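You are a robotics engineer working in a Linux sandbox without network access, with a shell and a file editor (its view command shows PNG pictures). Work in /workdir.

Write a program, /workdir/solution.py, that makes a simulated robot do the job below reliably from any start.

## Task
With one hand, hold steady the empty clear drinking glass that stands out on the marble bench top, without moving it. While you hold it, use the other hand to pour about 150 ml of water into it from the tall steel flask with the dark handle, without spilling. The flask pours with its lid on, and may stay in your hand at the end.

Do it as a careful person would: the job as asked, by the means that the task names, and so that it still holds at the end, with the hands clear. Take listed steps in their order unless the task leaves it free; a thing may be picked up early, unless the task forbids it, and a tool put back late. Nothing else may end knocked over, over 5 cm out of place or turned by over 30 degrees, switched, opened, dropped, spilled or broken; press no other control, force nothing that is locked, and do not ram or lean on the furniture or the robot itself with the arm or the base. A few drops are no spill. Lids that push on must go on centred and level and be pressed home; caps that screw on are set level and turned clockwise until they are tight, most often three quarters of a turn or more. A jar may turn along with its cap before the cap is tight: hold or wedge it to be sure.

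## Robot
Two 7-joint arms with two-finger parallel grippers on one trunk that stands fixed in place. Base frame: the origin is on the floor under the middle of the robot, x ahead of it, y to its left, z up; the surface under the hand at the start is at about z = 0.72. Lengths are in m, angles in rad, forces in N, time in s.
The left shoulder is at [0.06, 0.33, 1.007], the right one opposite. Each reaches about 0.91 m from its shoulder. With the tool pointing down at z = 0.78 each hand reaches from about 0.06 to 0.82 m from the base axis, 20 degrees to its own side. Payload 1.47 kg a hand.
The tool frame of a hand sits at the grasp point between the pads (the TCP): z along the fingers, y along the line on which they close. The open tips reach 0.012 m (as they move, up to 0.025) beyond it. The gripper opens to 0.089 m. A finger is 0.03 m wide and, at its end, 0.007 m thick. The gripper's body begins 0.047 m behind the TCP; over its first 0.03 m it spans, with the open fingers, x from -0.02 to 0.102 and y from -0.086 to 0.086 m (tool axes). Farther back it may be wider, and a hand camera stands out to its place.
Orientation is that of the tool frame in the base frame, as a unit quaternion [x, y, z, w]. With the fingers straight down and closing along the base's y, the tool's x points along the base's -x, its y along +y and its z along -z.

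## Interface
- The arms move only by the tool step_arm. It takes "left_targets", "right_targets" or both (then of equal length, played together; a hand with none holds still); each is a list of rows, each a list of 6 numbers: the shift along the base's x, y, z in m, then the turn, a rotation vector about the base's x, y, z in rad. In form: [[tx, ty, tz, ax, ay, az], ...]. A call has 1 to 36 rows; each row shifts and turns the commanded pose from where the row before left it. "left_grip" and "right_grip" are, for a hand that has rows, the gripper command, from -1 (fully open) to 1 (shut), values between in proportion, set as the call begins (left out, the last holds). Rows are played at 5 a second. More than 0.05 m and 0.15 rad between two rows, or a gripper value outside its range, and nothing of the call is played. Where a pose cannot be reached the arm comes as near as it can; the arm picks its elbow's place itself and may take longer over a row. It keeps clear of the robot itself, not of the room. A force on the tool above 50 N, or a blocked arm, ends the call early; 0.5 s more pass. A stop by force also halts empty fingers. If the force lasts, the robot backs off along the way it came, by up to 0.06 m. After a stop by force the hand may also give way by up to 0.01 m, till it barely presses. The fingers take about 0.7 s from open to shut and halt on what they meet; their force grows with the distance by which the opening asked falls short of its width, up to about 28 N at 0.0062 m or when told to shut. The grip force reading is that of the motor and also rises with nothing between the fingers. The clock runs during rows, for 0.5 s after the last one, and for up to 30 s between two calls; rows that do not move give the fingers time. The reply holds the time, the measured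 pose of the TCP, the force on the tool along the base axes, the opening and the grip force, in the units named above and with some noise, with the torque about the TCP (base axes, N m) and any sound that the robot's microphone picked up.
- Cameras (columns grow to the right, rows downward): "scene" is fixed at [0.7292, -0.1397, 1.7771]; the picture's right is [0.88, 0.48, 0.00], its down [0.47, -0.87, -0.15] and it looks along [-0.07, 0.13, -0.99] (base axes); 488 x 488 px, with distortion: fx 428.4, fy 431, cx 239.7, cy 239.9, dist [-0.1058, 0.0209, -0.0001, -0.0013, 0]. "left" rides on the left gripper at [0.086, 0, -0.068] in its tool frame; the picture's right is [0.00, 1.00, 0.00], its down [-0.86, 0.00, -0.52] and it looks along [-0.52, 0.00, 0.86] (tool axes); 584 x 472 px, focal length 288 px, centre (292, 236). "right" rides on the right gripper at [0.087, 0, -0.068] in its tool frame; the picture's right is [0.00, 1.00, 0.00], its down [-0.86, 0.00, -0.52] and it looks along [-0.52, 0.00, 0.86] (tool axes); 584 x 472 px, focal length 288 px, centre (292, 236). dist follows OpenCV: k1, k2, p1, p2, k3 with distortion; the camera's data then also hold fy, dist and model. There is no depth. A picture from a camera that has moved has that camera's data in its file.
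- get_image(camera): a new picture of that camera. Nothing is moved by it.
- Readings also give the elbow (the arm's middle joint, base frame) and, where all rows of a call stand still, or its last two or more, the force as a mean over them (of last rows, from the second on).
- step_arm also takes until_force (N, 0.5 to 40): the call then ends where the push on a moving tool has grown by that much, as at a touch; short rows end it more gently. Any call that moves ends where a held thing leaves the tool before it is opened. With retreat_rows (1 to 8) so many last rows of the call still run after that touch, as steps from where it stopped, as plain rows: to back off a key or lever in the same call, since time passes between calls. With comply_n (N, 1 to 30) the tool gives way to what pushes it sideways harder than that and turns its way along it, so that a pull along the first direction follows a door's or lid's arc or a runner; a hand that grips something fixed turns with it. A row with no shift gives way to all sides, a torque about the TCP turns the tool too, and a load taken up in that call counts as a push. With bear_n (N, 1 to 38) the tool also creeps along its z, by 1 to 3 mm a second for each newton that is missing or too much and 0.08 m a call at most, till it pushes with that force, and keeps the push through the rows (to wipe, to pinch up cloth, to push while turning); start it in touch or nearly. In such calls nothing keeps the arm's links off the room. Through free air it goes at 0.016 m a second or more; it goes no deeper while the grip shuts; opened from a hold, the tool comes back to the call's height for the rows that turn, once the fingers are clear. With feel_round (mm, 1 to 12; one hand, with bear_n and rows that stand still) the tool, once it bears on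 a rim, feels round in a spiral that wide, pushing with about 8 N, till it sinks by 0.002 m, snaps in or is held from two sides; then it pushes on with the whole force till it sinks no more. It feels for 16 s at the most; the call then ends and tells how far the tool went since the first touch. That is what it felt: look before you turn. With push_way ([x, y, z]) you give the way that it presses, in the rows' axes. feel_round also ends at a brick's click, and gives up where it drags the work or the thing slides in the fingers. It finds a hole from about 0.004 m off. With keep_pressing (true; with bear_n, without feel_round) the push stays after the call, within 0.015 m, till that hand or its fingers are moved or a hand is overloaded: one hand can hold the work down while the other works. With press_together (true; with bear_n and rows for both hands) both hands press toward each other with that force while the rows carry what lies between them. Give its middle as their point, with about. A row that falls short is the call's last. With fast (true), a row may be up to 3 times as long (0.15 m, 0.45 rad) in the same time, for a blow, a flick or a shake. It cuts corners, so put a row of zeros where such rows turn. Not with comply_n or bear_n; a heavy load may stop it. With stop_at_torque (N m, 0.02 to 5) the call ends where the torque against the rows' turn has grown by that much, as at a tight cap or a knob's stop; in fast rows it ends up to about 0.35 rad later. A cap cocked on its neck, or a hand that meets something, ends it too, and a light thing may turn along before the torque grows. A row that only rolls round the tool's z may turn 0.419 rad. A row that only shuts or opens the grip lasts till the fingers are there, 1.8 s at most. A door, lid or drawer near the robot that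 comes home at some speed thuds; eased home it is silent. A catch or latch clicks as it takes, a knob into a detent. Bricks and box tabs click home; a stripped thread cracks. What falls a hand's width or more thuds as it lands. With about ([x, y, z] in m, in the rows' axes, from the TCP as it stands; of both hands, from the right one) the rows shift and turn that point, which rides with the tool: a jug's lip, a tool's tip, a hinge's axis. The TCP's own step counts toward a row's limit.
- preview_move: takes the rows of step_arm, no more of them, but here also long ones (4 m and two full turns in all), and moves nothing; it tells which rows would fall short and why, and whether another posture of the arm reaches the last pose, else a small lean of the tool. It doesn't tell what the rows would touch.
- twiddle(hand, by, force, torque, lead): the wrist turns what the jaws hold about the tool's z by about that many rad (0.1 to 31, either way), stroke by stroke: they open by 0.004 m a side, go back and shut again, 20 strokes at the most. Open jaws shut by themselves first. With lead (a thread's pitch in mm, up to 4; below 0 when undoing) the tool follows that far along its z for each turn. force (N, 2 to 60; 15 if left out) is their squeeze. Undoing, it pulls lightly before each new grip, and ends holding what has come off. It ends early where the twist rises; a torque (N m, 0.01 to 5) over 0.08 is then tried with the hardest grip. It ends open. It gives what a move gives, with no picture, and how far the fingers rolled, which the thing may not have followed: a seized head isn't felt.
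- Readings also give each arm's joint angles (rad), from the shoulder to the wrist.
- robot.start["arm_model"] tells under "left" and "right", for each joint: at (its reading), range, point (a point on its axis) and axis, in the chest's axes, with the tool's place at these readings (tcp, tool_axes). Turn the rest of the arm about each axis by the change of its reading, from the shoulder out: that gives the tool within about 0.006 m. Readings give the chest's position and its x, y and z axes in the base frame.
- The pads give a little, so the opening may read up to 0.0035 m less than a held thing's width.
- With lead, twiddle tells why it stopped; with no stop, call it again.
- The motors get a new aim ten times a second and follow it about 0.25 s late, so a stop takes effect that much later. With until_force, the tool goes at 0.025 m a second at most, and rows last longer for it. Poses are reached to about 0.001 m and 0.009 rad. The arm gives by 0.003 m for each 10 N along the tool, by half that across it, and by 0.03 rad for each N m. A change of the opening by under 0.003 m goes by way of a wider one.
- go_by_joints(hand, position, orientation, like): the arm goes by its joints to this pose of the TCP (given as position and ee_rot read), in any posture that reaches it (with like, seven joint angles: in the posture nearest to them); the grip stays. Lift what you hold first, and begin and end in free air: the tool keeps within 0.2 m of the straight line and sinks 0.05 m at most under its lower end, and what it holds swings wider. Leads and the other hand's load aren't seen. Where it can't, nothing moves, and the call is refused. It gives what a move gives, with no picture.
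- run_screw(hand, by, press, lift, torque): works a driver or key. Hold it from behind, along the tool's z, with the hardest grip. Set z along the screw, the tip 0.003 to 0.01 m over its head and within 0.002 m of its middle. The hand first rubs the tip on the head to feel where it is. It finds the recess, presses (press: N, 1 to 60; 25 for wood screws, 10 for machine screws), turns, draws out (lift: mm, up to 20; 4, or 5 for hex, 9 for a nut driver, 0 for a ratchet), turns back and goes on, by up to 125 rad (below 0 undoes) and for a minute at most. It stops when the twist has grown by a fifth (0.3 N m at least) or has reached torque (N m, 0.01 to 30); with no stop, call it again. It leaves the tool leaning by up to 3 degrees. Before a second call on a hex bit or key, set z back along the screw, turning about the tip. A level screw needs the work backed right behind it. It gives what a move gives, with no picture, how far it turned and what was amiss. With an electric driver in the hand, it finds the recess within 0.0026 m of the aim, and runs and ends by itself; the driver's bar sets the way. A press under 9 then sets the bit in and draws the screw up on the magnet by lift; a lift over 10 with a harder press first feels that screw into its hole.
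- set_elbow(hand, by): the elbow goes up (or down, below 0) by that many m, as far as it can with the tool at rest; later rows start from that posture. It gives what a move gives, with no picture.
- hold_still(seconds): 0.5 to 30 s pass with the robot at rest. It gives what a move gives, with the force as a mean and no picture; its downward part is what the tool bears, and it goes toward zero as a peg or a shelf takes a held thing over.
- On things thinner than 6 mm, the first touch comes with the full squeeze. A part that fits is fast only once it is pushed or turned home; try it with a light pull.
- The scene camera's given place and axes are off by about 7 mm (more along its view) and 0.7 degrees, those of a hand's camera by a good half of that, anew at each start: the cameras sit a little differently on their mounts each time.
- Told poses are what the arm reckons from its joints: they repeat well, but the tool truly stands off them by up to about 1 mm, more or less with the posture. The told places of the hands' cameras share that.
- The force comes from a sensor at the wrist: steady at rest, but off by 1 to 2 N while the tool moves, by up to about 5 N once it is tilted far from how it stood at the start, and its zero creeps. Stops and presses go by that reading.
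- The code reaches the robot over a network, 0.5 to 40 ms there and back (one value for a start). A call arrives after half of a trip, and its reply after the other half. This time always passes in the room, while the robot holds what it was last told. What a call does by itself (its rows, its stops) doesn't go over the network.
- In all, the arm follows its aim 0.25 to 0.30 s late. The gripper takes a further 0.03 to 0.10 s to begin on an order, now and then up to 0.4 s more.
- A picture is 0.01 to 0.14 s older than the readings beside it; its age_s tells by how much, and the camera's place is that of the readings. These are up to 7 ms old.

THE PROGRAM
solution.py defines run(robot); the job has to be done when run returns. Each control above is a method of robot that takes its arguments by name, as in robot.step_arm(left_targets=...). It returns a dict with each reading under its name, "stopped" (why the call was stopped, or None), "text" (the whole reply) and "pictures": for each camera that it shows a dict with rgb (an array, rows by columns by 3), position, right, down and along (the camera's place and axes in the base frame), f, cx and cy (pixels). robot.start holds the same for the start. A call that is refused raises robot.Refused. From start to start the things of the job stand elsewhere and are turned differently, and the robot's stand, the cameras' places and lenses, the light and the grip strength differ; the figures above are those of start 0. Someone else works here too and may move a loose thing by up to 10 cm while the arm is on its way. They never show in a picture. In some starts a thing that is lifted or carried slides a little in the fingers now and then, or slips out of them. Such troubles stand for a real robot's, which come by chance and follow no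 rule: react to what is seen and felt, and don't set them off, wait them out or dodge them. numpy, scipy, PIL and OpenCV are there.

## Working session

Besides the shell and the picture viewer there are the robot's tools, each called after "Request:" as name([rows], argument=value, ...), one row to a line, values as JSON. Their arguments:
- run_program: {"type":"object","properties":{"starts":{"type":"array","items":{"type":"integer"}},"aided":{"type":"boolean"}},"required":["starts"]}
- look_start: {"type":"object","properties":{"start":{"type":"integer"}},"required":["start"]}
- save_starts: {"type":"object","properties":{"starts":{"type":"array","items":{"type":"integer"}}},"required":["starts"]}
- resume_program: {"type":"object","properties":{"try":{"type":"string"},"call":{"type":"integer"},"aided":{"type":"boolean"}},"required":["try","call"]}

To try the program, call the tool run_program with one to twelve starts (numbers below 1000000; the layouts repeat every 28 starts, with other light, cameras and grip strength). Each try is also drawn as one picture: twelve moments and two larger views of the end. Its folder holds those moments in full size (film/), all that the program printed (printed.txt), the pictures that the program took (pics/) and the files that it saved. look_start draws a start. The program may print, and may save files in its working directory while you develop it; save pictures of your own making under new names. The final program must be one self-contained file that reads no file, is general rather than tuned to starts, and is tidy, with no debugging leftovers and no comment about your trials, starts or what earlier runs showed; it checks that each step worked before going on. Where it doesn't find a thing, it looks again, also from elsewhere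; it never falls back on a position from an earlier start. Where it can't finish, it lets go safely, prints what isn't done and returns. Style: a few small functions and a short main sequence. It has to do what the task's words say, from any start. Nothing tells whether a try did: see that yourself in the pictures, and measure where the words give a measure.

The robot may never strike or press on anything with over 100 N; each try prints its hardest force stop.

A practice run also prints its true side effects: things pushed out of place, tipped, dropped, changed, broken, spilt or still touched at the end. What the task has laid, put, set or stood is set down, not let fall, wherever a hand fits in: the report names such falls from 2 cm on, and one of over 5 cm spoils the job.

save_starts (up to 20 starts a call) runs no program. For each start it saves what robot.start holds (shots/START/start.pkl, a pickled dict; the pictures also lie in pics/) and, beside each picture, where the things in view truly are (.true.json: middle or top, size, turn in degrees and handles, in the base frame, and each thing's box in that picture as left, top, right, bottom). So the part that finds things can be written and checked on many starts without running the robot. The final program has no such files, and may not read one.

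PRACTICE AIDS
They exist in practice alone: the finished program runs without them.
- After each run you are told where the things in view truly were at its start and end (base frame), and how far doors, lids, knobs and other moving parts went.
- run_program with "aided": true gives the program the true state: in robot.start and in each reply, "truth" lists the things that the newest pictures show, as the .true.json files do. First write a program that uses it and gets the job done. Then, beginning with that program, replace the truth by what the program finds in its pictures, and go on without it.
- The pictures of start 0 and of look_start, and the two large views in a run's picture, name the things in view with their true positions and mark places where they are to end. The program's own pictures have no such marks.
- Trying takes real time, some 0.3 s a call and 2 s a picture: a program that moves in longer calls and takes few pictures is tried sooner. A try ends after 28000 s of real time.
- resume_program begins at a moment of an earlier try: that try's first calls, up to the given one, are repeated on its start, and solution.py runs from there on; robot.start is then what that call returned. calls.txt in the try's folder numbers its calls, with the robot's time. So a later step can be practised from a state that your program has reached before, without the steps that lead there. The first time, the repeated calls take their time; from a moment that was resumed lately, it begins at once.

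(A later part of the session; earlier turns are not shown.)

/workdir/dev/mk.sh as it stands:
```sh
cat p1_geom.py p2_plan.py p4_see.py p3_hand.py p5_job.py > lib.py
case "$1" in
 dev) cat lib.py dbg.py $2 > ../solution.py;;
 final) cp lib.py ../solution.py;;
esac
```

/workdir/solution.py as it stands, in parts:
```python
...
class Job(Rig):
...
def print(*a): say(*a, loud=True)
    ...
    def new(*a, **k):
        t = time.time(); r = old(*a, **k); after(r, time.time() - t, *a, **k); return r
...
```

```bash
cd /workdir; awk -F'[][]' '$2>=205 && $2<=380' runs/040_start2102/verbose.txt | cut -c1-260
```

```text
[207]    move right True miss [-0.  1.  1.] [-0.2 -0.2  0.1] q [ 0.72  1.62 -1.7   1.36 -0.01 -0.9   1.01] stop 1:0.43 agil 0.112
[207] Trouble: FAKE slip at 63.
[208] open_to left 0.089 0.0883 0.1 [-0.5 -0.1  0.1]
[213]    move left True miss [-1.  1. -0.] [ 0.1 -0.1 -0.1] q [-0.44 -0.08  0.73  2.03 -1.34  0.25 -1.64] stop 3:1.13 agil 0.050
[213] slide 2.7 m0.90 w 0.0099
[221]    move right True miss [ 0.  1. -2.] [0.1 0.5 0.3] q [ 1.12  1.5  -1.56  1.81 -0.11  0.35  1.13] stop 1:0.56 agil 0.118
[222] grams 1225
[226] !! step_arm stopped in row 17 (right hand): the force on the tool changed by as much as was asked; the []
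[226]    move right False miss [-1.  0. 39.] [0.  0.1 0.3] q [ 1.11  1.61 -1.51  1.8  -0.08  0.35  1.22] stop 1:0.45 agil 0.118
[227]    move right True miss [1. 0. 2.] [-0.1  0.  -0.1] q [ 1.11  1.62 -1.51  1.8  -0.08  0.35  1.22] stop 1:0.44 agil 0.118
[229] grams 161
[229] lowered (0.744,-0.437,0.741,y-150,t28.1) grams 161
[229] slide 3.1 m1.16 w 0.0099
[233]    move right True miss [2. 1. 3.] [ 0.  -0.7 -0.1] q [ 1.27  1.79 -1.41  2.18  0.2   0.12  1.65] stop 1:0.27 agil 0.129
[236] open_to right 0.034 0.0336 0.1 [-1.7  1.5  0.1]
[240]    move right True miss [ 0.  0. -1.] [-0.1 -0.4 -0.1] q [ 1.69  1.46 -1.84  2.31  0.02  0.41  1.27] stop 1:0.60 agil 0.134
[240] set down (0.739,-0.440,0.720,y-150,t0.0)
[240] stood Shift right 0.36 (0.740,-0.440,0.720,y-150,t0.0) sweep -75
[240] plan Fetch right 0.37 way 105 1s
[243]    move left True miss [-1.  1. -1.] [-0.1 -0.1 -0.1] q [-0.17 -0.27  0.41  2.04 -0.59  0.29 -2.38] stop 6:0.68 agil 0.064
[245]   leg left off 0.01 [-0.05 -0.33 -0.08  1.56 -0.29  1.35 -2.45] [0.49 0.46 1.33]
[247]   leg left off 0.01 [ 0.03 -0.21 -0.54  1.35 -0.12  1.98 -2.47] [0.35 0.55 1.26]
[247] swing left True off 0.01 [ 0.03 -0.21 -0.54  1.35 -0.12  1.98 -2.47]
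[247] travel left True off 0.01
[248]    move right True miss [ 1.  0. -1.] [-0.2 -0.4 -0.1] q [ 1.69  1.33 -2.04  2.17 -0.04  0.5   1.08] stop 1:0.73 agil 0.129
[250]   leg right off 0.00 [ 1.31  0.97 -1.74  1.95  0.56  0.15  0.41] [ 0.69 -0.43  1.21]
[252]   leg right off 0.03 [ 0.99  0.41 -0.68  1.58  1.71 -1.3  -1.2 ] [ 0.57 -0.35  1.25]
[253]   leg right off 0.01 [ 0.98  0.4  -0.65  1.57  1.74 -1.35 -1.25] [ 0.56 -0.35  1.25]
[253] swing right True off 0.01 [ 0.98  0.4  -0.65  1.57  1.74 -1.35 -1.25]
[255]    move right True miss [-0. -1. -0.] [-0.  0.  0.] q [ 0.94  0.53 -0.6   1.79  1.72 -1.29 -0.9 ] stop 5:0.37 agil 0.091
[255] travel right True off 0.03
[255] confirm flask 0 True (0.743,-0.438,0.720,y-151,t0.0) m0.94
[255]   on Fetch right 0.16 way 105
[255]   holds up True Fetch right 0.16 way 105 was Fetch right 0.37 way 105
[258] open_to right 0.034 0.0336 0.0 [-1.8  1.3 -0.1]
[265]    move right True miss [-0.  1.  1.] [-0.  -0.  -0.1] q [ 0.85  0.91 -0.48  1.8   1.79 -1.26 -0.54] stop 5:0.40 agil 0.095
[265] confirm flask 1 True (0.745,-0.439,0.720,y-153,t0.0) m1.15
[270]    move right True miss [1. 1. 0.] [ 0.  0. -0.] q [ 0.72  1.11 -0.5   1.66  1.77 -1.17 -0.46] stop 5:0.49 agil 0.084
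[270] confirm flask 2 True (0.745,-0.439,0.720,y-152,t0.0) m1.10
[275]    move right True miss [0. 1. 1.] [ 0.   0.  -0.1] q [ 0.59  1.16 -0.55  1.58  1.68 -1.07 -0.45] stop 5:0.59 agil 0.074
[275] confirm flask 3 True (0.746,-0.440,0.720,y-152,t0.0) m1.05
[277] open_to right 0 0.0099 25.1 [-1.8  2.4  0. ]
[281] !! step_arm  ["right joints allow a turn about the tool's z of: [4.712, -1.396]"]
[281]    move right False miss [ -7.  -3. -63.] [ 1.  -1.  -0.1] q [ 0.29  1.51 -0.29  0.42  1.78 -1.27 -1.69] stop 5:0.39 agil 0.004 right hand out of reach, approached as far as the arm can: row 17 (row 17: the arm is stretched; short by 0.01 m and 0.035 rad
[281] slide 3.6 m1.18 w 0.0099
[281] spot glass True (0.793,0.137,0.724,y-0,t0.0)
[281] survey scene glass True (0.793,0.137,0.724,y-0,t0.0)
[281] Trouble: the glass could not be held.
[291] grams 532
[292] !! step_arm stopped in row 3 (right hand): the force on the tool changed by as much as was asked; the  []
[292]    move right False miss [  0.  -0. 100.] [-0.1 -0.  -0.1] q [ 0.3   1.49 -0.28  0.46  1.76 -1.27 -1.66] stop 5:0.39 agil 0.001
[293]    move right True miss [-0.  0.  2.] [-0.  -0.   0.2] q [ 0.3   1.49 -0.29  0.46  1.77 -1.27 -1.66] stop 5:0.39 agil 0.001
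[294] grams -262
[294] lowered (0.748,-0.438,0.740,y-152,t26.7) grams -262
[294] slide 3.5 m1.18 w 0.0099
[298]    move right True miss [0. 2. 3.] [-0.5 -0.6 -0.1] q [ 0.67  1.22 -0.66  1.59  1.76 -0.99 -0.45] stop 5:0.67 agil 0.072
[300] open_to right 0.034 0.0336 0.0 [-1.5  1.3 -0.1]
[304]    move right True miss [-1.  0.  0.] [ 0.1 -0.7  0.1] q [ 0.96  0.62 -0.68  1.67  1.83 -1.28 -0.97] stop 5:0.38 agil 0.085
[304] set down (0.743,-0.440,0.720,y-152,t0.0)
[304] plan Fetch right 0.35 way 105 0s
[306]    move right True miss [-1.  1.  0.] [ 0.1 -0.6  0. ] q [ 0.95  0.48 -0.66  1.45  1.82 -1.36 -1.3 ] stop 5:0.30 agil 0.073
[309]   leg right off 0.04 [ 1.47  0.71 -1.4   1.71  0.34 -0.2   0.28] [ 0.73 -0.08  1.27]
[311]   leg right off 0.02 [ 1.67  0.77 -1.75  1.82 -0.37  0.5   1.03] [ 0.68 -0.24  1.22]
[312]   leg right off 0.04 [ 1.91  0.82 -1.96  2.04 -0.89  0.83  1.66] [ 0.57 -0.35  1.25]
[312] swing right True off 0.04 [ 1.91  0.82 -1.96  2.04 -0.89  0.83  1.66]
[314]    move right True miss [-1.  0. -1.] [0.  0.  0.2] q [ 1.78  0.96 -1.78  2.18 -0.85  0.71  1.88] stop 3:0.98 agil 0.114
[315] elbow right off 1.08 -> 0.04 goal [ 1.63  1.57 -1.84  2.23  0.22  0.51  1.12] was [ 1.78  0.96 -1.78  2.18 -0.85  0.71  1.88] elbows [[0.061, -0.091, 1.185], [0.091, -0.035, 1.027], [0.093, -0.035, 1.022]] tool moved [-0. -0.  0.]
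[315] travel right True off 0.04
[315] confirm flask 0 True (0.746,-0.439,0.720,y-152,t0.0) m0.99
[315]   on Fetch right 0.38 way 105
[315]   holds up True Fetch right 0.38 way 105 was Fetch right 0.35 way 105
[318] open_to right 0.034 0.0336 0.1 [-1.5  1.2 -0.1]
[326]    move right True miss [1. 1. 1.] [ 0.   0.  -0.3] q [ 1.69  1.75 -1.5   2.28  0.31  0.5   1.43] stop 1:0.31 agil 0.129
[326] confirm flask 1 True (0.748,-0.440,0.720,y-152,t0.0) m1.21
[331]    move right True miss [1. 1. 1.] [0. 0. 0.] q [ 1.5   1.83 -1.4   2.2   0.36  0.37  1.52] stop 1:0.23 agil 0.124
[331] confirm flask 2 True (0.748,-0.441,0.720,y-153,t0.0) m1.17
[336]    move right True miss [1. 2. 0.] [0.  0.  0.3] q [ 1.27  1.84 -1.43  2.11  0.37  0.24  1.5 ] stop 1:0.22 agil 0.120
[336] confirm flask 3 True (0.749,-0.442,0.720,y-153,t0.0) m1.12
[338] open_to right 0 0.0099 24.9 [-2.1  2.2  0.8]
[344]    move right True miss [1. 1. 0.] [ 0.   0.4 -0.1] q [ 1.06  1.58 -1.6   1.69  0.07  0.48  1.  ] stop 1:0.48 agil 0.111
[344] slide 3.1 m1.23 w 0.0099
[344] spot glass True (0.793,0.138,0.724,y-0,t0.0)
[344] survey scene glass True (0.793,0.138,0.724,y-0,t0.0)
[353]    move right True miss [1. 2. 0.] [0.2 0.2 0.1] q [ 0.7   1.52 -1.53  1.3  -0.04 -0.86  0.84] stop 1:0.54 agil 0.105
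[353] slide 1.1 m0.99 w 0.0099
[355] open_to left 0.089 0.0883 0.0 [0.  0.1 0.1]
[357]   leg left off 0.01 [-0.09 -0.33 -0.11  1.6  -0.18  1.39 -2.37] [0.48 0.47 1.29]
[359]   leg left off 0.04 [-0.23 -0.26  0.46  2.02 -0.55  0.28 -2.41] [0.63 0.17 1.25]
[359] swing left True off 0.04 [-0.23 -0.26  0.46  2.02 -0.55  0.28 -2.41]
[360]    move left True miss [-0.  0.  0.] [0.1 0.1 0.2] q [-0.42 -0.04  0.71  2.   -1.34  0.26 -1.66] stop 3:1.15 agil 0.051
[360] travel left True off 0.02
[360]   holds up True Fetch right 0.84 way 105 was Fetch right 0.53 way 105
[369]    move left True miss [ 0. -0. -1.] [0.1 0.1 0.2] q [-0.37  0.33  0.78  2.12 -2.26  0.59 -0.84] stop 4:0.79 agil 0.088
[369] confirm glass 1 True (0.800,0.135,0.724,y-0,t0.0) m0.75
[374]    move left True miss [-1.  1. -1.] [0.1 0.1 0.2] q [-0.26  0.71  0.68  1.88 -2.46  0.71 -0.84] stop 4:0.60 agil 0.103
[374] confirm glass 2 True (0.785,0.133,0.724,y-0,t0.0) m0.84
[378]    move left True miss [-1.  0. -1.] [0.1 0.1 0.2] q [-0.21  0.92  0.64  1.64 -2.49  0.68 -0.93] stop 4:0.57 agil 0.099
[378] confirm glass 3 True (0.785,0.133,0.724,y-0,t0.0) m0.77
[380] open_to left 0.0623 0.0681 15.3 [ 0.  -0.8  1.2]
[380] confirm glass 3 True (0.785,0.133,0.724,y-0,t0.0) m0.95
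[380] free way 105 planned 105
```

```bash
cd /workdir/dev; sh mk.sh final; cd ..; md5sum solution.py; wc -l solution.py; awk 'length>125' solution.py; python3 - <<'EOF'
import ast,re
s=open('/workdir/solution.py').read(); t=ast.parse(s)
names=set()
for n in ast.walk(t):
    if isinstance(n,(ast.FunctionDef,ast.ClassDef)): names.add(n.name)
    if isinstance(n,ast.Name) and isinstance(n.ctx,ast.Store): names.add(n.id)
    if isinstance(n,ast.Attribute) and isinstance(n.ctx,ast.Store): names.add(n.attr)
    if isinstance(n,ast.alias): names.add(n.asname or n.name)
print([n for n in names if len(re.findall(r'\b'+n+r'\b',s))<2])
print([l for l in s.split('\n') if re.search(r'open\(|pickle|truth|\bstart \d|trial|debug',l)])
EOF
diff dev/v034/lib.py solution.py
```

```text
e4a818f4d061d44c1f65211c895de61b  solution.py
1282 solution.py
['run']
[]
194a195,198
>     def pose_in(self, posture):
>         places, axes = self.forward(posture[None])[:2]
>         return frame(axes[0], places[0])
> 
208a213,220
>     def elbow_up(self, posture, T):
>         """A posture at pose T that is akin to the given one, but with the elbow high and no joint at a stop."""
>         low, high = self.low + 0.2, self.high - 0.2
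>         low[1], high[1] = -0.8, 0.8
>         for _ in range(15):
>             posture = self.solve(posture.clip(low, high)[None], T, 2)[0][0]
>         return posture
> 
271c283
<         need, floor = min(0.04, *self.gap(ends, things)) - 0.004, self.forward(ends)[0][:, 2].min() - 0.1
---
>         need, floor = min(0.04, *self.gap(ends, things)) - 0.004, self.forward(ends)[0][:, 2].min() - 0.04
322c334
< TRAVEL_Z = 1.14  # joint moves begin and end this high, over everything on the bench
---
> HOVER_Z = 1.14  # the way to a grasp begins this high, over everything on the bench
350c362
<     return [shifted(far, (TRAVEL_Z - far[2, 3]) * UP), far, backed(pose, 0.075), pose]
---
>     return [shifted(far, (HOVER_Z - far[2, 3]) * UP), far, backed(pose, 0.075), pose]
725,726c737,739
< PARKED = {"left": np.array([0.0, -0.45, -0.5, 2.03, -0.21, 1.52, -2.37]),
<           "right": np.array([0.2, -0.6, -0.5, 2.05, -0.26, 1.58, -2.37])}
---
> TRAVEL_Z = 1.25  # joint moves stay this high, for they may sag and swing wide
> PARKED = {"left": np.array([0.03, -0.21, -0.54, 1.35, -0.12, 1.98, -2.47]),
>           "right": np.array([0.25, -0.39, -0.52, 1.49, -0.18, 1.94, -2.44])}
813,815c826,836
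<     def travel(self, goal, things):
<         """Bring the empty hand toward a posture by its joints, well round the things; False if it doesn't get there."""
<         things, part, arrived = np.vstack([things + (0, 0, 0, 0.05), self.rig.other(self).balls()]), 1.0, False
---
>     def aloft(self, pose):
>         """The pose raised to the height of joint moves, toward a point high ahead of the shoulder."""
>         toward = self.arm.points[0] + (0.45, 0, 0.7) - pose[:3, 3]
>         return shifted(pose, max(0, TRAVEL_Z - pose[2, 3]) / toward[2] * toward)
> 
>     def glide(self, pose):
>         return near(self.aim, pose, 0.01, 0.05) or self.move([pose], step=0.03)
> 
>     def swing(self, goal, things):
>         """Go by the joints, well round the things, to the tool's pose in the goal posture; True once there."""
>         things, part = np.vstack([things + (0, 0, 0, 0.05), self.rig.other(self).balls()]), 1.0
817c838
<             route = None if arrived else self.arm.route(goal, things)
---
>             route = self.arm.route(goal, things)
821c842
<             places, axes = self.arm.forward(leg[None])[:2]
---
>             pose = self.arm.pose_in(leg)
823,824c844,845
<                 free = self.rig.call("go_by_joints", hand=self.name, position=places[0].tolist(), like=leg.tolist(),
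<                                      orientation=Rotation.from_matrix(axes[0]).as_quat().tolist())
---
>                 free = self.rig.call("go_by_joints", hand=self.name, position=pose[:3, 3].tolist(), like=leg.tolist(),
>                                      orientation=Rotation.from_matrix(pose[:3, :3]).as_quat().tolist())
828c849
<             self.aim, part, arrived = frame(axes[0], places[0]) if free else self.pose(), 1.0, np.allclose(leg, goal)
---
>             self.aim, part = pose if free else self.pose(), 1.0
830a852,860
>             if np.allclose(leg, goal):
>                 return True
>         return False
> 
>     def travel(self, goal, things):
>         """Bring the empty hand up, across and down, toward a posture; False if the tool doesn't get there."""
>         pose = self.arm.pose_in(goal)
>         self.glide(self.aloft(self.aim))
>         arrived = self.swing(self.arm.elbow_up(goal, self.aloft(pose)), things) and self.glide(pose)
840c870
<         if 0.12 < np.abs(self.arm.posture - goal).max() < 1 and abs(wanted - height) > 0.005:
---
>         if 0.12 < np.abs(self.arm.posture - goal).max() < 1.3 and abs(wanted - height) > 0.005:
844,845c874
<         parked = self.arm.forward(PARKED[self.name][None])[0][0]
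<         if np.linalg.norm(self.pose()[:3, 3] - parked) > 0.05:
---
>         if not near(self.pose(), self.arm.pose_in(PARKED[self.name]), 0.05, np.inf):
1207c1236
<     return plan or best_of(landings(), FAIR_EASE)
---
>     return plan or best_of(landings(), enough=0.4)
```

Request:
run_program(starts=[2240,2241,2242,2243,2244,2245,2246,2247,2248,2249,2250,2251])

```text
start 2240: the program ran to its end; ended at 257 s after 152 calls; force stops 0; side effects: none; picture: runs/041_start2240/film.png
truly, at the start (base frame, m): drinking glass middle [0.855, 0.081, 0.79], turned -90.0 degrees; steel flask middle [0.749, -0.169, 0.866], turned -107.0 degrees; flask lid middle [0.754, -0.154, 1.012], turned -107.0 degrees
truly, at the end (base frame, m): drinking glass middle [0.855, 0.081, 0.79], turned -90.0 degrees; steel flask middle [0.754, -0.169, 0.866], turned -108.0 degrees; flask lid middle [0.759, -0.154, 1.012], turned -108.0 degrees; white tray middle [0.866, 0.088, 0.729], turned -90.0 degrees
Trouble: the flask has slipped in the fingers.
Poured about 152 ml.

start 2241: the program ran to its end; ended at 254 s after 142 calls; force stops 0; side effects: none; picture: runs/041_start2241/film.png
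truly, at the start (base frame, m): drinking glass middle [0.736, 0.045, 0.79], turned -90.0 degrees; steel flask middle [0.63, -0.183, 0.866], turned 31.0 degrees; flask lid middle [0.617, -0.191, 1.012], turned 31.0 degrees
truly, at the end (base frame, m): drinking glass middle [0.736, 0.045, 0.79], turned -90.0 degrees; steel flask middle [0.509, -0.199, 0.866], turned -18.0 degrees; flask lid middle [0.495, -0.195, 1.012], turned -18.0 degrees; white tray middle [0.747, 0.052, 0.729], turned -90.0 degrees
Poured about 136 ml.

start 2242: the program ran to its end; ended at 195 s after 126 calls; force stops 0; side effects: none; picture: runs/041_start2242/film.png
truly, at the start (base frame, m): drinking glass middle [0.786, 0.131, 0.79], turned -90.0 degrees; steel flask middle [0.758, -0.174, 0.866], turned -148.0 degrees; flask lid middle [0.771, -0.166, 1.012], turned -148.0 degrees
truly, at the end (base frame, m): drinking glass middle [0.786, 0.131, 0.79], turned -90.0 degrees; steel flask middle [0.729, -0.201, 0.866], turned -151.0 degrees; flask lid middle [0.743, -0.194, 1.012], turned -151.0 degrees; white tray middle [0.797, 0.138, 0.729], turned -90.0 degrees
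Poured about 152 ml.

start 2243: the program ran to its end; ended at 195 s after 127 calls; force stops 0; side effects: none; picture: runs/041_start2243/film.png
truly, at the start (base frame, m): drinking glass middle [0.686, 0.015, 0.79], turned -90.0 degrees; steel flask middle [0.689, -0.267, 0.866], turned -64.0 degrees; flask lid middle [0.682, -0.253, 1.012], turned -64.0 degrees
truly, at the end (base frame, m): drinking glass middle [0.686, 0.015, 0.79], turned -90.0 degrees; steel flask middle [0.693, -0.262, 0.866], turned -68.0 degrees; flask lid middle [0.687, -0.247, 1.012], turned -68.0 degrees; white tray middle [0.697, 0.022, 0.729], turned -90.0 degrees
Poured about 143 ml.

start 2244: the program ran to its end; ended at 259 s after 141 calls; force stops 0; side effects: none; picture: runs/041_start2244/film.png
truly, at the start (base frame, m): drinking glass middle [0.511, 0.081, 0.79], turned -90.0 degrees; steel flask middle [0.663, -0.286, 0.866], turned -177.0 degrees; flask lid middle [0.679, -0.285, 1.012], turned -177.0 degrees
truly, at the end (base frame, m): drinking glass middle [0.511, 0.081, 0.79], turned -90.0 degrees; steel flask middle [0.649, -0.443, 0.866], turned -165.0 degrees; flask lid middle [0.664, -0.439, 1.012], turned -165.0 degrees; white tray middle [0.522, 0.088, 0.729], turned -90.0 degrees
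Poured about 138 ml.

start 2245: the program ran to its end; ended at 245 s after 154 calls; force stops 0; side effects: none; picture: runs/041_start2245/film.png
truly, at the start (base frame, m): drinking glass middle [0.547, 0.081, 0.79], turned -90.0 degrees; steel flask middle [0.567, -0.136, 0.866], turned -6.0 degrees; flask lid middle [0.552, -0.134, 1.012], turned -6.0 degrees
truly, at the end (base frame, m): drinking glass middle [0.547, 0.081, 0.79], turned -90.0 degrees; steel flask middle [0.516, -0.19, 0.866], turned -20.0 degrees; flask lid middle [0.502, -0.185, 1.012], turned -20.0 degrees; white tray middle [0.558, 0.088, 0.729], turned -90.0 degrees
Poured about 149 ml.

start 2246: the program ran to its end; ended at 288 s after 157 calls; force stops 0; side effects: none; picture: runs/041_start2246/film.png
truly, at the start (base frame, m): drinking glass middle [0.643, 0.081, 0.79], turned -90.0 degrees; steel flask middle [0.628, -0.168, 0.866], turned 114.0 degrees; flask lid middle [0.634, -0.182, 1.012], turned 114.0 degrees
truly, at the end (base frame, m): drinking glass middle [0.643, 0.081, 0.79], turned -90.0 degrees; steel flask middle [0.402, -0.441, 0.866], turned 163.0 degrees; flask lid middle [0.416, -0.445, 1.012], turned 163.0 degrees; white tray middle [0.654, 0.088, 0.729], turned -90.0 degrees
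Poured about 141 ml.

start 2247: the program ran to its end; ended at 191 s after 126 calls; force stops 0; side effects: none; picture: runs/041_start2247/film.png
truly, at the start (base frame, m): drinking glass middle [0.736, 0.071, 0.79], turned -90.0 degrees; steel flask middle [0.678, -0.246, 0.866], turned -72.0 degrees; flask lid middle [0.673, -0.231, 1.012], turned -72.0 degrees
truly, at the end (base frame, m): drinking glass middle [0.736, 0.071, 0.79], turned -90.0 degrees; steel flask middle [0.68, -0.241, 0.866], turned -74.0 degrees; flask lid middle [0.676, -0.226, 1.012], turned -74.0 degrees; white tray middle [0.747, 0.078, 0.729], turned -90.0 degrees
Poured about 145 ml.

start 2248: the program ran to its end; ended at 249 s after 140 calls; force stops 0; side effects: none; picture: runs/041_start2248/film.png
truly, at the start (base frame, m): drinking glass middle [0.736, -0.069, 0.79], turned -90.0 degrees; steel flask middle [0.67, -0.297, 0.866], turned 128.0 degrees; flask lid middle [0.68, -0.309, 1.012], turned 128.0 degrees
truly, at the end (base frame, m): drinking glass middle [0.735, -0.07, 0.79], turned -91.0 degrees; steel flask middle [0.49, -0.445, 0.866], turned -166.0 degrees; flask lid middle [0.505, -0.441, 1.012], turned -166.0 degrees; white tray middle [0.747, -0.062, 0.729], turned -90.0 degrees
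Poured about 141 ml.

start 2249: the program ran to its end; ended at 263 s after 147 calls; force stops 0; side effects: none; picture: runs/041_start2249/film.png
truly, at the start (base frame, m): drinking glass middle [0.608, 0.031, 0.79], turned -90.0 degrees; steel flask middle [0.785, -0.258, 0.866], turned 55.0 degrees; flask lid middle [0.776, -0.271, 1.012], turned 55.0 degrees
truly, at the end (base frame, m): drinking glass middle [0.608, 0.03, 0.79], turned -90.0 degrees; steel flask middle [0.434, -0.358, 0.866], turned -19.0 degrees; flask lid middle [0.419, -0.353, 1.012], turned -19.0 degrees; white tray middle [0.619, 0.038, 0.729], turned -90.0 degrees
Poured about 139 ml.

start 2250: the program ran to its end; ended at 262 s after 154 calls; force stops 0; side effects: none; picture: runs/041_start2250/film.png
truly, at the start (base frame, m): drinking glass middle [0.536, 0.081, 0.79], turned -90.0 degrees; steel flask middle [0.567, -0.316, 0.866], turned 44.0 degrees; flask lid middle [0.556, -0.327, 1.012], turned 44.0 degrees; white tray middle [0.547, 0.088, 0.729], turned -90.0 degrees
truly, at the end (base frame, m): drinking glass middle [0.536, 0.081, 0.79], turned -90.0 degrees; steel flask middle [0.43, -0.359, 0.866], turned -18.0 degrees; flask lid middle [0.415, -0.355, 1.012], turned -18.0 degrees; white tray middle [0.547, 0.088, 0.729], turned -90.0 degrees
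Poured about 146 ml.

start 2251: the program ran to its end; ended at 252 s after 147 calls; force stops 0; side effects: none; picture: runs/041_start2251/film.png
truly, at the start (base frame, m): drinking glass middle [0.718, 0.081, 0.79], turned -90.0 degrees; steel flask middle [0.61, -0.155, 0.866], turned 156.0 degrees; flask lid middle [0.624, -0.161, 1.012], turned 156.0 degrees
truly, at the end (base frame, m): drinking glass middle [0.718, 0.081, 0.79], turned -90.0 degrees; steel flask middle [0.648, -0.447, 0.866], turned -167.0 degrees; flask lid middle [0.663, -0.443, 1.012], turned -167.0 degrees; white tray middle [0.729, 0.088, 0.729], turned -90.0 degrees
Poured about 155 ml.
```

Request:
run_program(starts=[2252,2253,2254,2255,2256,2257,2258,2259])

```text
start 2252: the program ran to its end; ended at 284 s after 154 calls; force stops 0; side effects: none; picture: runs/042_start2252/film.png
truly, at the start (base frame, m): drinking glass middle [0.719, 0.081, 0.79], turned -90.0 degrees; steel flask middle [0.833, -0.154, 0.866], turned 55.0 degrees
truly, at the end (base frame, m): drinking glass middle [0.719, 0.081, 0.79], turned -90.0 degrees; steel flask middle [0.426, -0.345, 0.866], turned -15.0 degrees; flask lid middle [0.411, -0.341, 1.012], turned -15.0 degrees; white tray middle [0.73, 0.088, 0.729], turned -90.0 degrees
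Poured about 150 ml.

start 2253: the program ran to its end; ended at 177 s after 111 calls; force stops 0; side effects: none; picture: runs/042_start2253/film.png
truly, at the start (base frame, m): drinking glass middle [0.736, -0.04, 0.79], turned -90.0 degrees; steel flask middle [0.607, -0.278, 0.866], turned -133.0 degrees; flask lid middle [0.617, -0.267, 1.012], turned -133.0 degrees
truly, at the end (base frame, m): drinking glass middle [0.736, -0.04, 0.79], turned -90.0 degrees; steel flask middle [0.654, -0.29, 0.866], turned -135.0 degrees; flask lid middle [0.665, -0.279, 1.012], turned -135.0 degrees; white tray middle [0.747, -0.033, 0.729], turned -90.0 degrees
Poured about 141 ml.

start 2254: the program ran to its end; ended at 253 s after 150 calls; force stops 0; side effects: none; picture: runs/042_start2254/film.png
truly, at the start (base frame, m): drinking glass middle [0.613, 0.031, 0.79], turned -90.0 degrees; steel flask middle [0.616, -0.227, 0.866], turned 55.0 degrees; flask lid middle [0.607, -0.24, 1.012], turned 55.0 degrees
truly, at the end (base frame, m): drinking glass middle [0.612, 0.029, 0.79], turned -91.0 degrees; steel flask middle [0.506, -0.198, 0.866], turned -17.0 degrees; flask lid middle [0.492, -0.194, 1.012], turned -17.0 degrees; white tray middle [0.624, 0.038, 0.729], turned -90.0 degrees
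Poured about 146 ml.

start 2255: the program ran to its end; ended at 209 s after 131 calls; force stops 0; side effects: none; picture: runs/042_start2255/film.png
truly, at the start (base frame, m): drinking glass middle [0.778, 0.081, 0.79], turned -90.0 degrees; steel flask middle [0.611, -0.158, 0.866], turned -53.0 degrees; flask lid middle [0.602, -0.146, 1.012], turned -53.0 degrees
truly, at the end (base frame, m): drinking glass middle [0.778, 0.081, 0.79], turned -90.0 degrees; steel flask middle [0.611, -0.153, 0.866], turned -54.0 degrees; flask lid middle [0.602, -0.14, 1.012], turned -54.0 degrees; white tray middle [0.789, 0.088, 0.729], turned -90.0 degrees
Poured about 136 ml.

start 2256: the program ran to its end; ended at 251 s after 147 calls; force stops 0; side effects: none; picture: runs/042_start2256/film.png
truly, at the start (base frame, m): drinking glass middle [0.686, 0.041, 0.79], turned -90.0 degrees; steel flask middle [0.7, -0.232, 0.866], turned 41.0 degrees; flask lid middle [0.688, -0.242, 1.012], turned 41.0 degrees
truly, at the end (base frame, m): drinking glass middle [0.685, 0.039, 0.79], turned -91.0 degrees; steel flask middle [0.508, -0.198, 0.866], turned -16.0 degrees; flask lid middle [0.493, -0.194, 1.012], turned -16.0 degrees; white tray middle [0.697, 0.048, 0.729], turned -90.0 degrees
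Poured about 149 ml.

start 2257: the program ran to its end; ended at 190 s after 125 calls; force stops 0; side effects: none; picture: runs/042_start2257/film.png
truly, at the start (base frame, m): drinking glass middle [0.8, 0.081, 0.79], turned -90.0 degrees; steel flask middle [0.729, -0.239, 0.866], turned -71.0 degrees; flask lid middle [0.724, -0.224, 1.012], turned -71.0 degrees
truly, at the end (base frame, m): drinking glass middle [0.8, 0.081, 0.79], turned -90.0 degrees; steel flask middle [0.739, -0.24, 0.866], turned -72.0 degrees; flask lid middle [0.734, -0.225, 1.012], turned -72.0 degrees; white tray middle [0.811, 0.088, 0.729], turned -90.0 degrees
Poured about 156 ml.

start 2258: the program ran to its end; ended at 196 s after 122 calls; force stops 0; side effects: none; picture: runs/042_start2258/film.png
truly, at the start (base frame, m): drinking glass middle [0.571, 0.081, 0.79], turned -90.0 degrees; steel flask middle [0.6, -0.292, 0.866], turned -176.0 degrees; flask lid middle [0.616, -0.291, 1.012], turned -176.0 degrees; white tray middle [0.582, 0.088, 0.729], turned -90.0 degrees
truly, at the end (base frame, m): drinking glass middle [0.571, 0.081, 0.79], turned -90.0 degrees; steel flask middle [0.57, -0.448, 0.866], turned -165.0 degrees; flask lid middle [0.585, -0.444, 1.012], turned -165.0 degrees; white tray middle [0.582, 0.088, 0.729], turned -90.0 degrees
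Poured about 138 ml.

start 2259: the program ran to its end; ended at 289 s after 159 calls; force stops 0; side effects: none; picture: runs/042_start2259/film.png
truly, at the start (base frame, m): drinking glass middle [0.773, 0.031, 0.79], turned -90.0 degrees; steel flask middle [0.611, -0.27, 0.866], turned -87.0 degrees; flask lid middle [0.61, -0.254, 1.012], turned -87.0 degrees
truly, at the end (base frame, m): drinking glass middle [0.773, 0.031, 0.79], turned -90.0 degrees; steel flask middle [0.671, -0.372, 0.866], turned -95.0 degrees; flask lid middle [0.672, -0.357, 1.012], turned -95.0 degrees; white tray middle [0.784, 0.038, 0.729], turned -90.0 degrees
Poured about 155 ml.
```

Request:
run_program(starts=[2260,2261,2262,2263,2264,2265,2266,2267])

```text
start 2260: the program ran to its end; ended at 254 s after 141 calls; force stops 0; side effects: none; picture: runs/043_start2260/film.png
truly, at the start (base frame, m): drinking glass middle [0.619, 0.131, 0.79], turned -90.0 degrees; steel flask middle [0.809, -0.115, 0.866], turned 116.0 degrees
truly, at the end (base frame, m): drinking glass middle [0.619, 0.131, 0.79], turned -90.0 degrees; steel flask middle [0.57, -0.357, 0.866], turned 163.0 degrees; flask lid middle [0.585, -0.362, 1.012], turned 163.0 degrees; white tray middle [0.63, 0.138, 0.729], turned -90.0 degrees
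Poured about 149 ml.

start 2261: the program ran to its end; ended at 202 s after 134 calls; force stops 0; side effects: none; picture: runs/043_start2261/film.png
truly, at the start (base frame, m): drinking glass middle [0.736, -0.117, 0.79], turned -90.0 degrees; steel flask middle [0.66, -0.349, 0.866], turned -74.0 degrees; flask lid middle [0.656, -0.334, 1.012], turned -74.0 degrees
truly, at the end (base frame, m): drinking glass middle [0.736, -0.116, 0.79], turned -90.0 degrees; steel flask middle [0.664, -0.348, 0.866], turned -76.0 degrees; flask lid middle [0.661, -0.333, 1.012], turned -76.0 degrees; white tray middle [0.747, -0.11, 0.729], turned -90.0 degrees
Poured about 169 ml.

start 2262: the program ran to its end; ended at 246 s after 145 calls; force stops 0; side effects: none; picture: runs/043_start2262/film.png
truly, at the start (base frame, m): drinking glass middle [0.686, 0.062, 0.79], turned -90.0 degrees; steel flask middle [0.659, -0.281, 0.866], turned 154.0 degrees; flask lid middle [0.673, -0.288, 1.012], turned 154.0 degrees
truly, at the end (base frame, m): drinking glass middle [0.686, 0.062, 0.79], turned -90.0 degrees; steel flask middle [0.735, -0.37, 0.866], turned -121.0 degrees; flask lid middle [0.743, -0.357, 1.012], turned -121.0 degrees; white tray middle [0.697, 0.069, 0.729], turned -90.0 degrees
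Poured about 138 ml.

start 2263: the program ran to its end; ended at 248 s after 142 calls; force stops 0; side effects: none; picture: runs/043_start2263/film.png
truly, at the start (base frame, m): drinking glass middle [0.605, 0.081, 0.79], turned -90.0 degrees; steel flask middle [0.743, -0.132, 0.866], turned 171.0 degrees; flask lid middle [0.758, -0.134, 1.012], turned 171.0 degrees
truly, at the end (base frame, m): drinking glass middle [0.605, 0.081, 0.79], turned -90.0 degrees; steel flask middle [0.411, -0.279, 0.866], turned 179.0 degrees; flask lid middle [0.426, -0.28, 1.012], turned 179.0 degrees; white tray middle [0.616, 0.088, 0.729], turned -90.0 degrees
Poured about 143 ml.

start 2264: the program ran to its end; ended at 205 s after 128 calls; force stops 0; side effects: none; picture: runs/043_start2264/film.png
truly, at the start (base frame, m): drinking glass middle [0.67, 0.031, 0.79], turned -90.0 degrees; steel flask middle [0.644, -0.332, 0.866], turned -74.0 degrees; flask lid middle [0.64, -0.317, 1.012], turned -74.0 degrees
truly, at the end (base frame, m): drinking glass middle [0.67, 0.03, 0.79], turned -91.0 degrees; steel flask middle [0.646, -0.328, 0.866], turned -76.0 degrees; flask lid middle [0.642, -0.313, 1.012], turned -76.0 degrees; white tray middle [0.681, 0.038, 0.729], turned -90.0 degrees
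Poured about 142 ml.

start 2265: the program ran to its end; ended at 284 s after 164 calls; force stops 0; side effects: none; picture: runs/043_start2265/film.png
truly, at the start (base frame, m): drinking glass middle [0.686, 0.057, 0.79], turned -90.0 degrees; steel flask middle [0.624, -0.198, 0.866], turned 137.0 degrees; flask lid middle [0.635, -0.208, 1.012], turned 137.0 degrees
truly, at the end (base frame, m): drinking glass middle [0.686, 0.056, 0.79], turned -90.0 degrees; steel flask middle [0.488, -0.44, 0.866], turned 180.0 degrees; flask lid middle [0.503, -0.44, 1.012], turned 180.0 degrees; white tray middle [0.697, 0.064, 0.729], turned -90.0 degrees
Poured about 159 ml.

start 2266: the program ran to its end; ended at 203 s after 124 calls; force stops 0; side effects: none; picture: runs/043_start2266/film.png
truly, at the start (base frame, m): drinking glass middle [0.776, 0.081, 0.79], turned -90.0 degrees; steel flask middle [0.65, -0.279, 0.866], turned -64.0 degrees; flask lid middle [0.643, -0.265, 1.012], turned -64.0 degrees; right dressing table drawer middle [0.632, 0.79, 0.946], slid to 0.0 (shut 0.0, open 0.28); face cloth middle [0.65, 0.97, 1.039], its own corners [[0.494, 1.111, 1.038], [0.509, 0.814, 1.038], [0.803, 0.828, 1.038], [0.792, 1.124, 1.038]], 100% lying open
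truly, at the end (base frame, m): drinking glass middle [0.775, 0.079, 0.79], turned -91.0 degrees; steel flask middle [0.649, -0.271, 0.866], turned -65.0 degrees; flask lid middle [0.643, -0.257, 1.012], turned -65.0 degrees; white tray middle [0.787, 0.088, 0.729], turned -90.0 degrees
truly, parts that move: right dressing table drawer slides from 0 (shut) to 280 (open) mm: 0 at the start, 0 to 0 on the way, 0 at the end
Poured about 139 ml.

start 2267: the program ran to its end; ended at 260 s after 148 calls; force stops 0; side effects: none; picture: runs/043_start2267/film.png
truly, at the start (base frame, m): drinking glass middle [0.776, 0.031, 0.79], turned -90.0 degrees; steel flask middle [0.721, -0.23, 0.866], turned 114.0 degrees; flask lid middle [0.727, -0.244, 1.012], turned 114.0 degrees
truly, at the end (base frame, m): drinking glass middle [0.775, 0.03, 0.79], turned -90.0 degrees; steel flask middle [0.488, -0.432, 0.866], turned 150.0 degrees; flask lid middle [0.501, -0.44, 1.012], turned 150.0 degrees; white tray middle [0.787, 0.038, 0.729], turned -90.0 degrees
Poured about 162 ml.
```

```bash
cd /workdir; md5sum solution.py; ls runs/043_start2267/pics | tail -8; python3 - <<'EOF'
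import glob
from PIL import Image, ImageDraw
runs=sorted(glob.glob('/workdir/runs/04[23]_start*'),key=lambda d:d[-4:])[-10:]
W,H=320,300
sheet=Image.new('RGB',(W*5,H*2))
for i,d in enumerate(runs):
    f=sorted(glob.glob(d+'/pics/*left.png'))[-1]
    im=Image.open(f).convert('RGB').rotate(180).crop((92,40,492,415)).resize((W,H))
    ImageDraw.Draw(im).text((4,4),d[-4:]+' '+open(d+'/printed.txt').read().strip(),fill=(255,255,0))
    sheet.paste(im,(i%5*W,i//5*H))
sheet.save('/workdir/dev/last_ten.png')
EOF
```

```text
e4a818f4d061d44c1f65211c895de61b  solution.py
157_left.json
157_left.png
160_left.json
160_left.png
165_right.json
165_right.png
172_right.json
172_right.png
```

View /workdir/dev/last_ten.png

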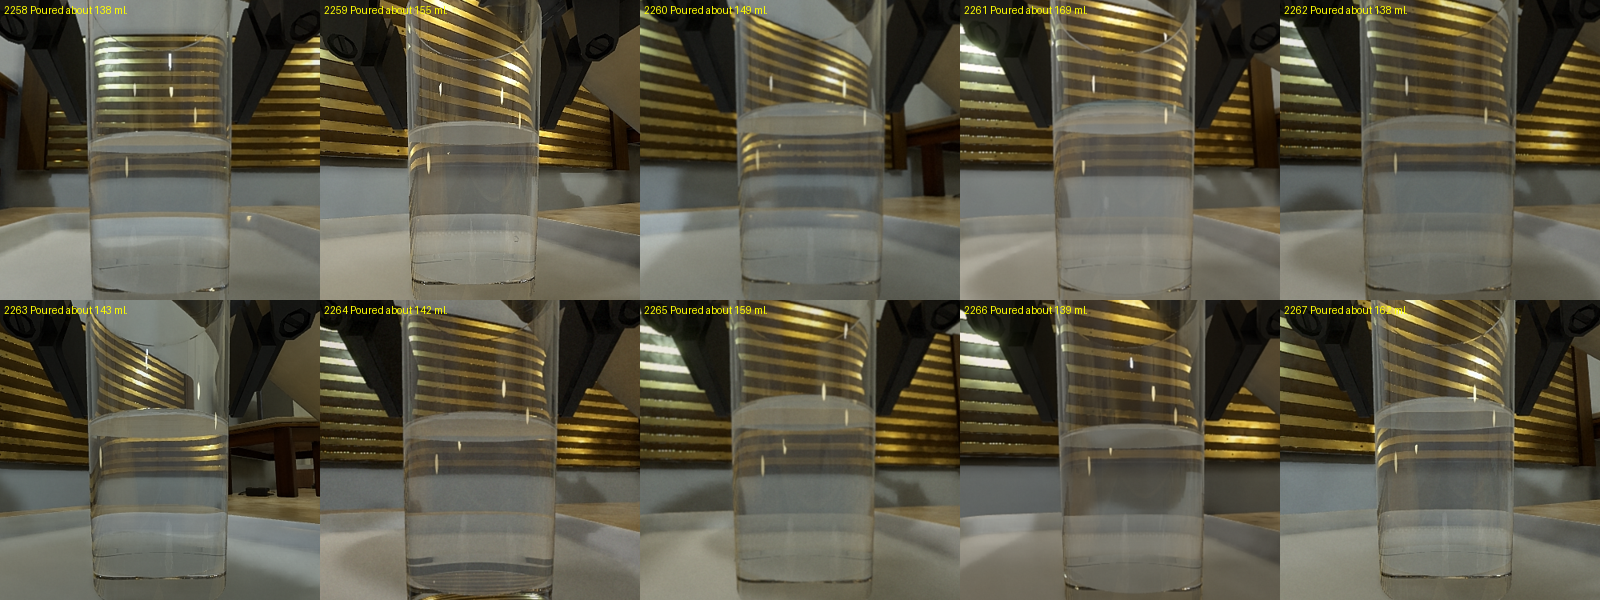

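View /workdir/runs/043_start2264/film.png

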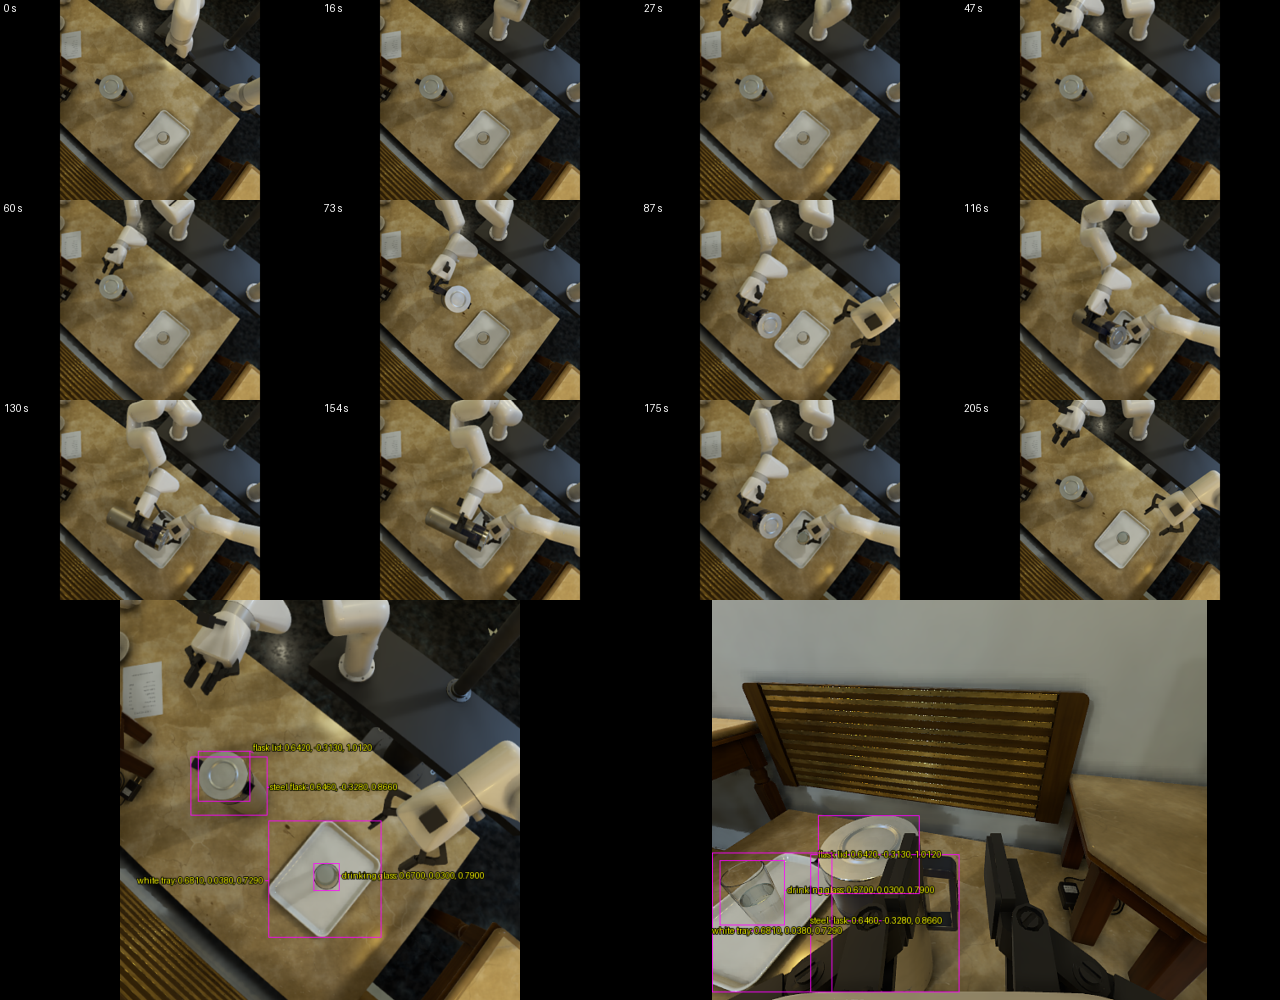

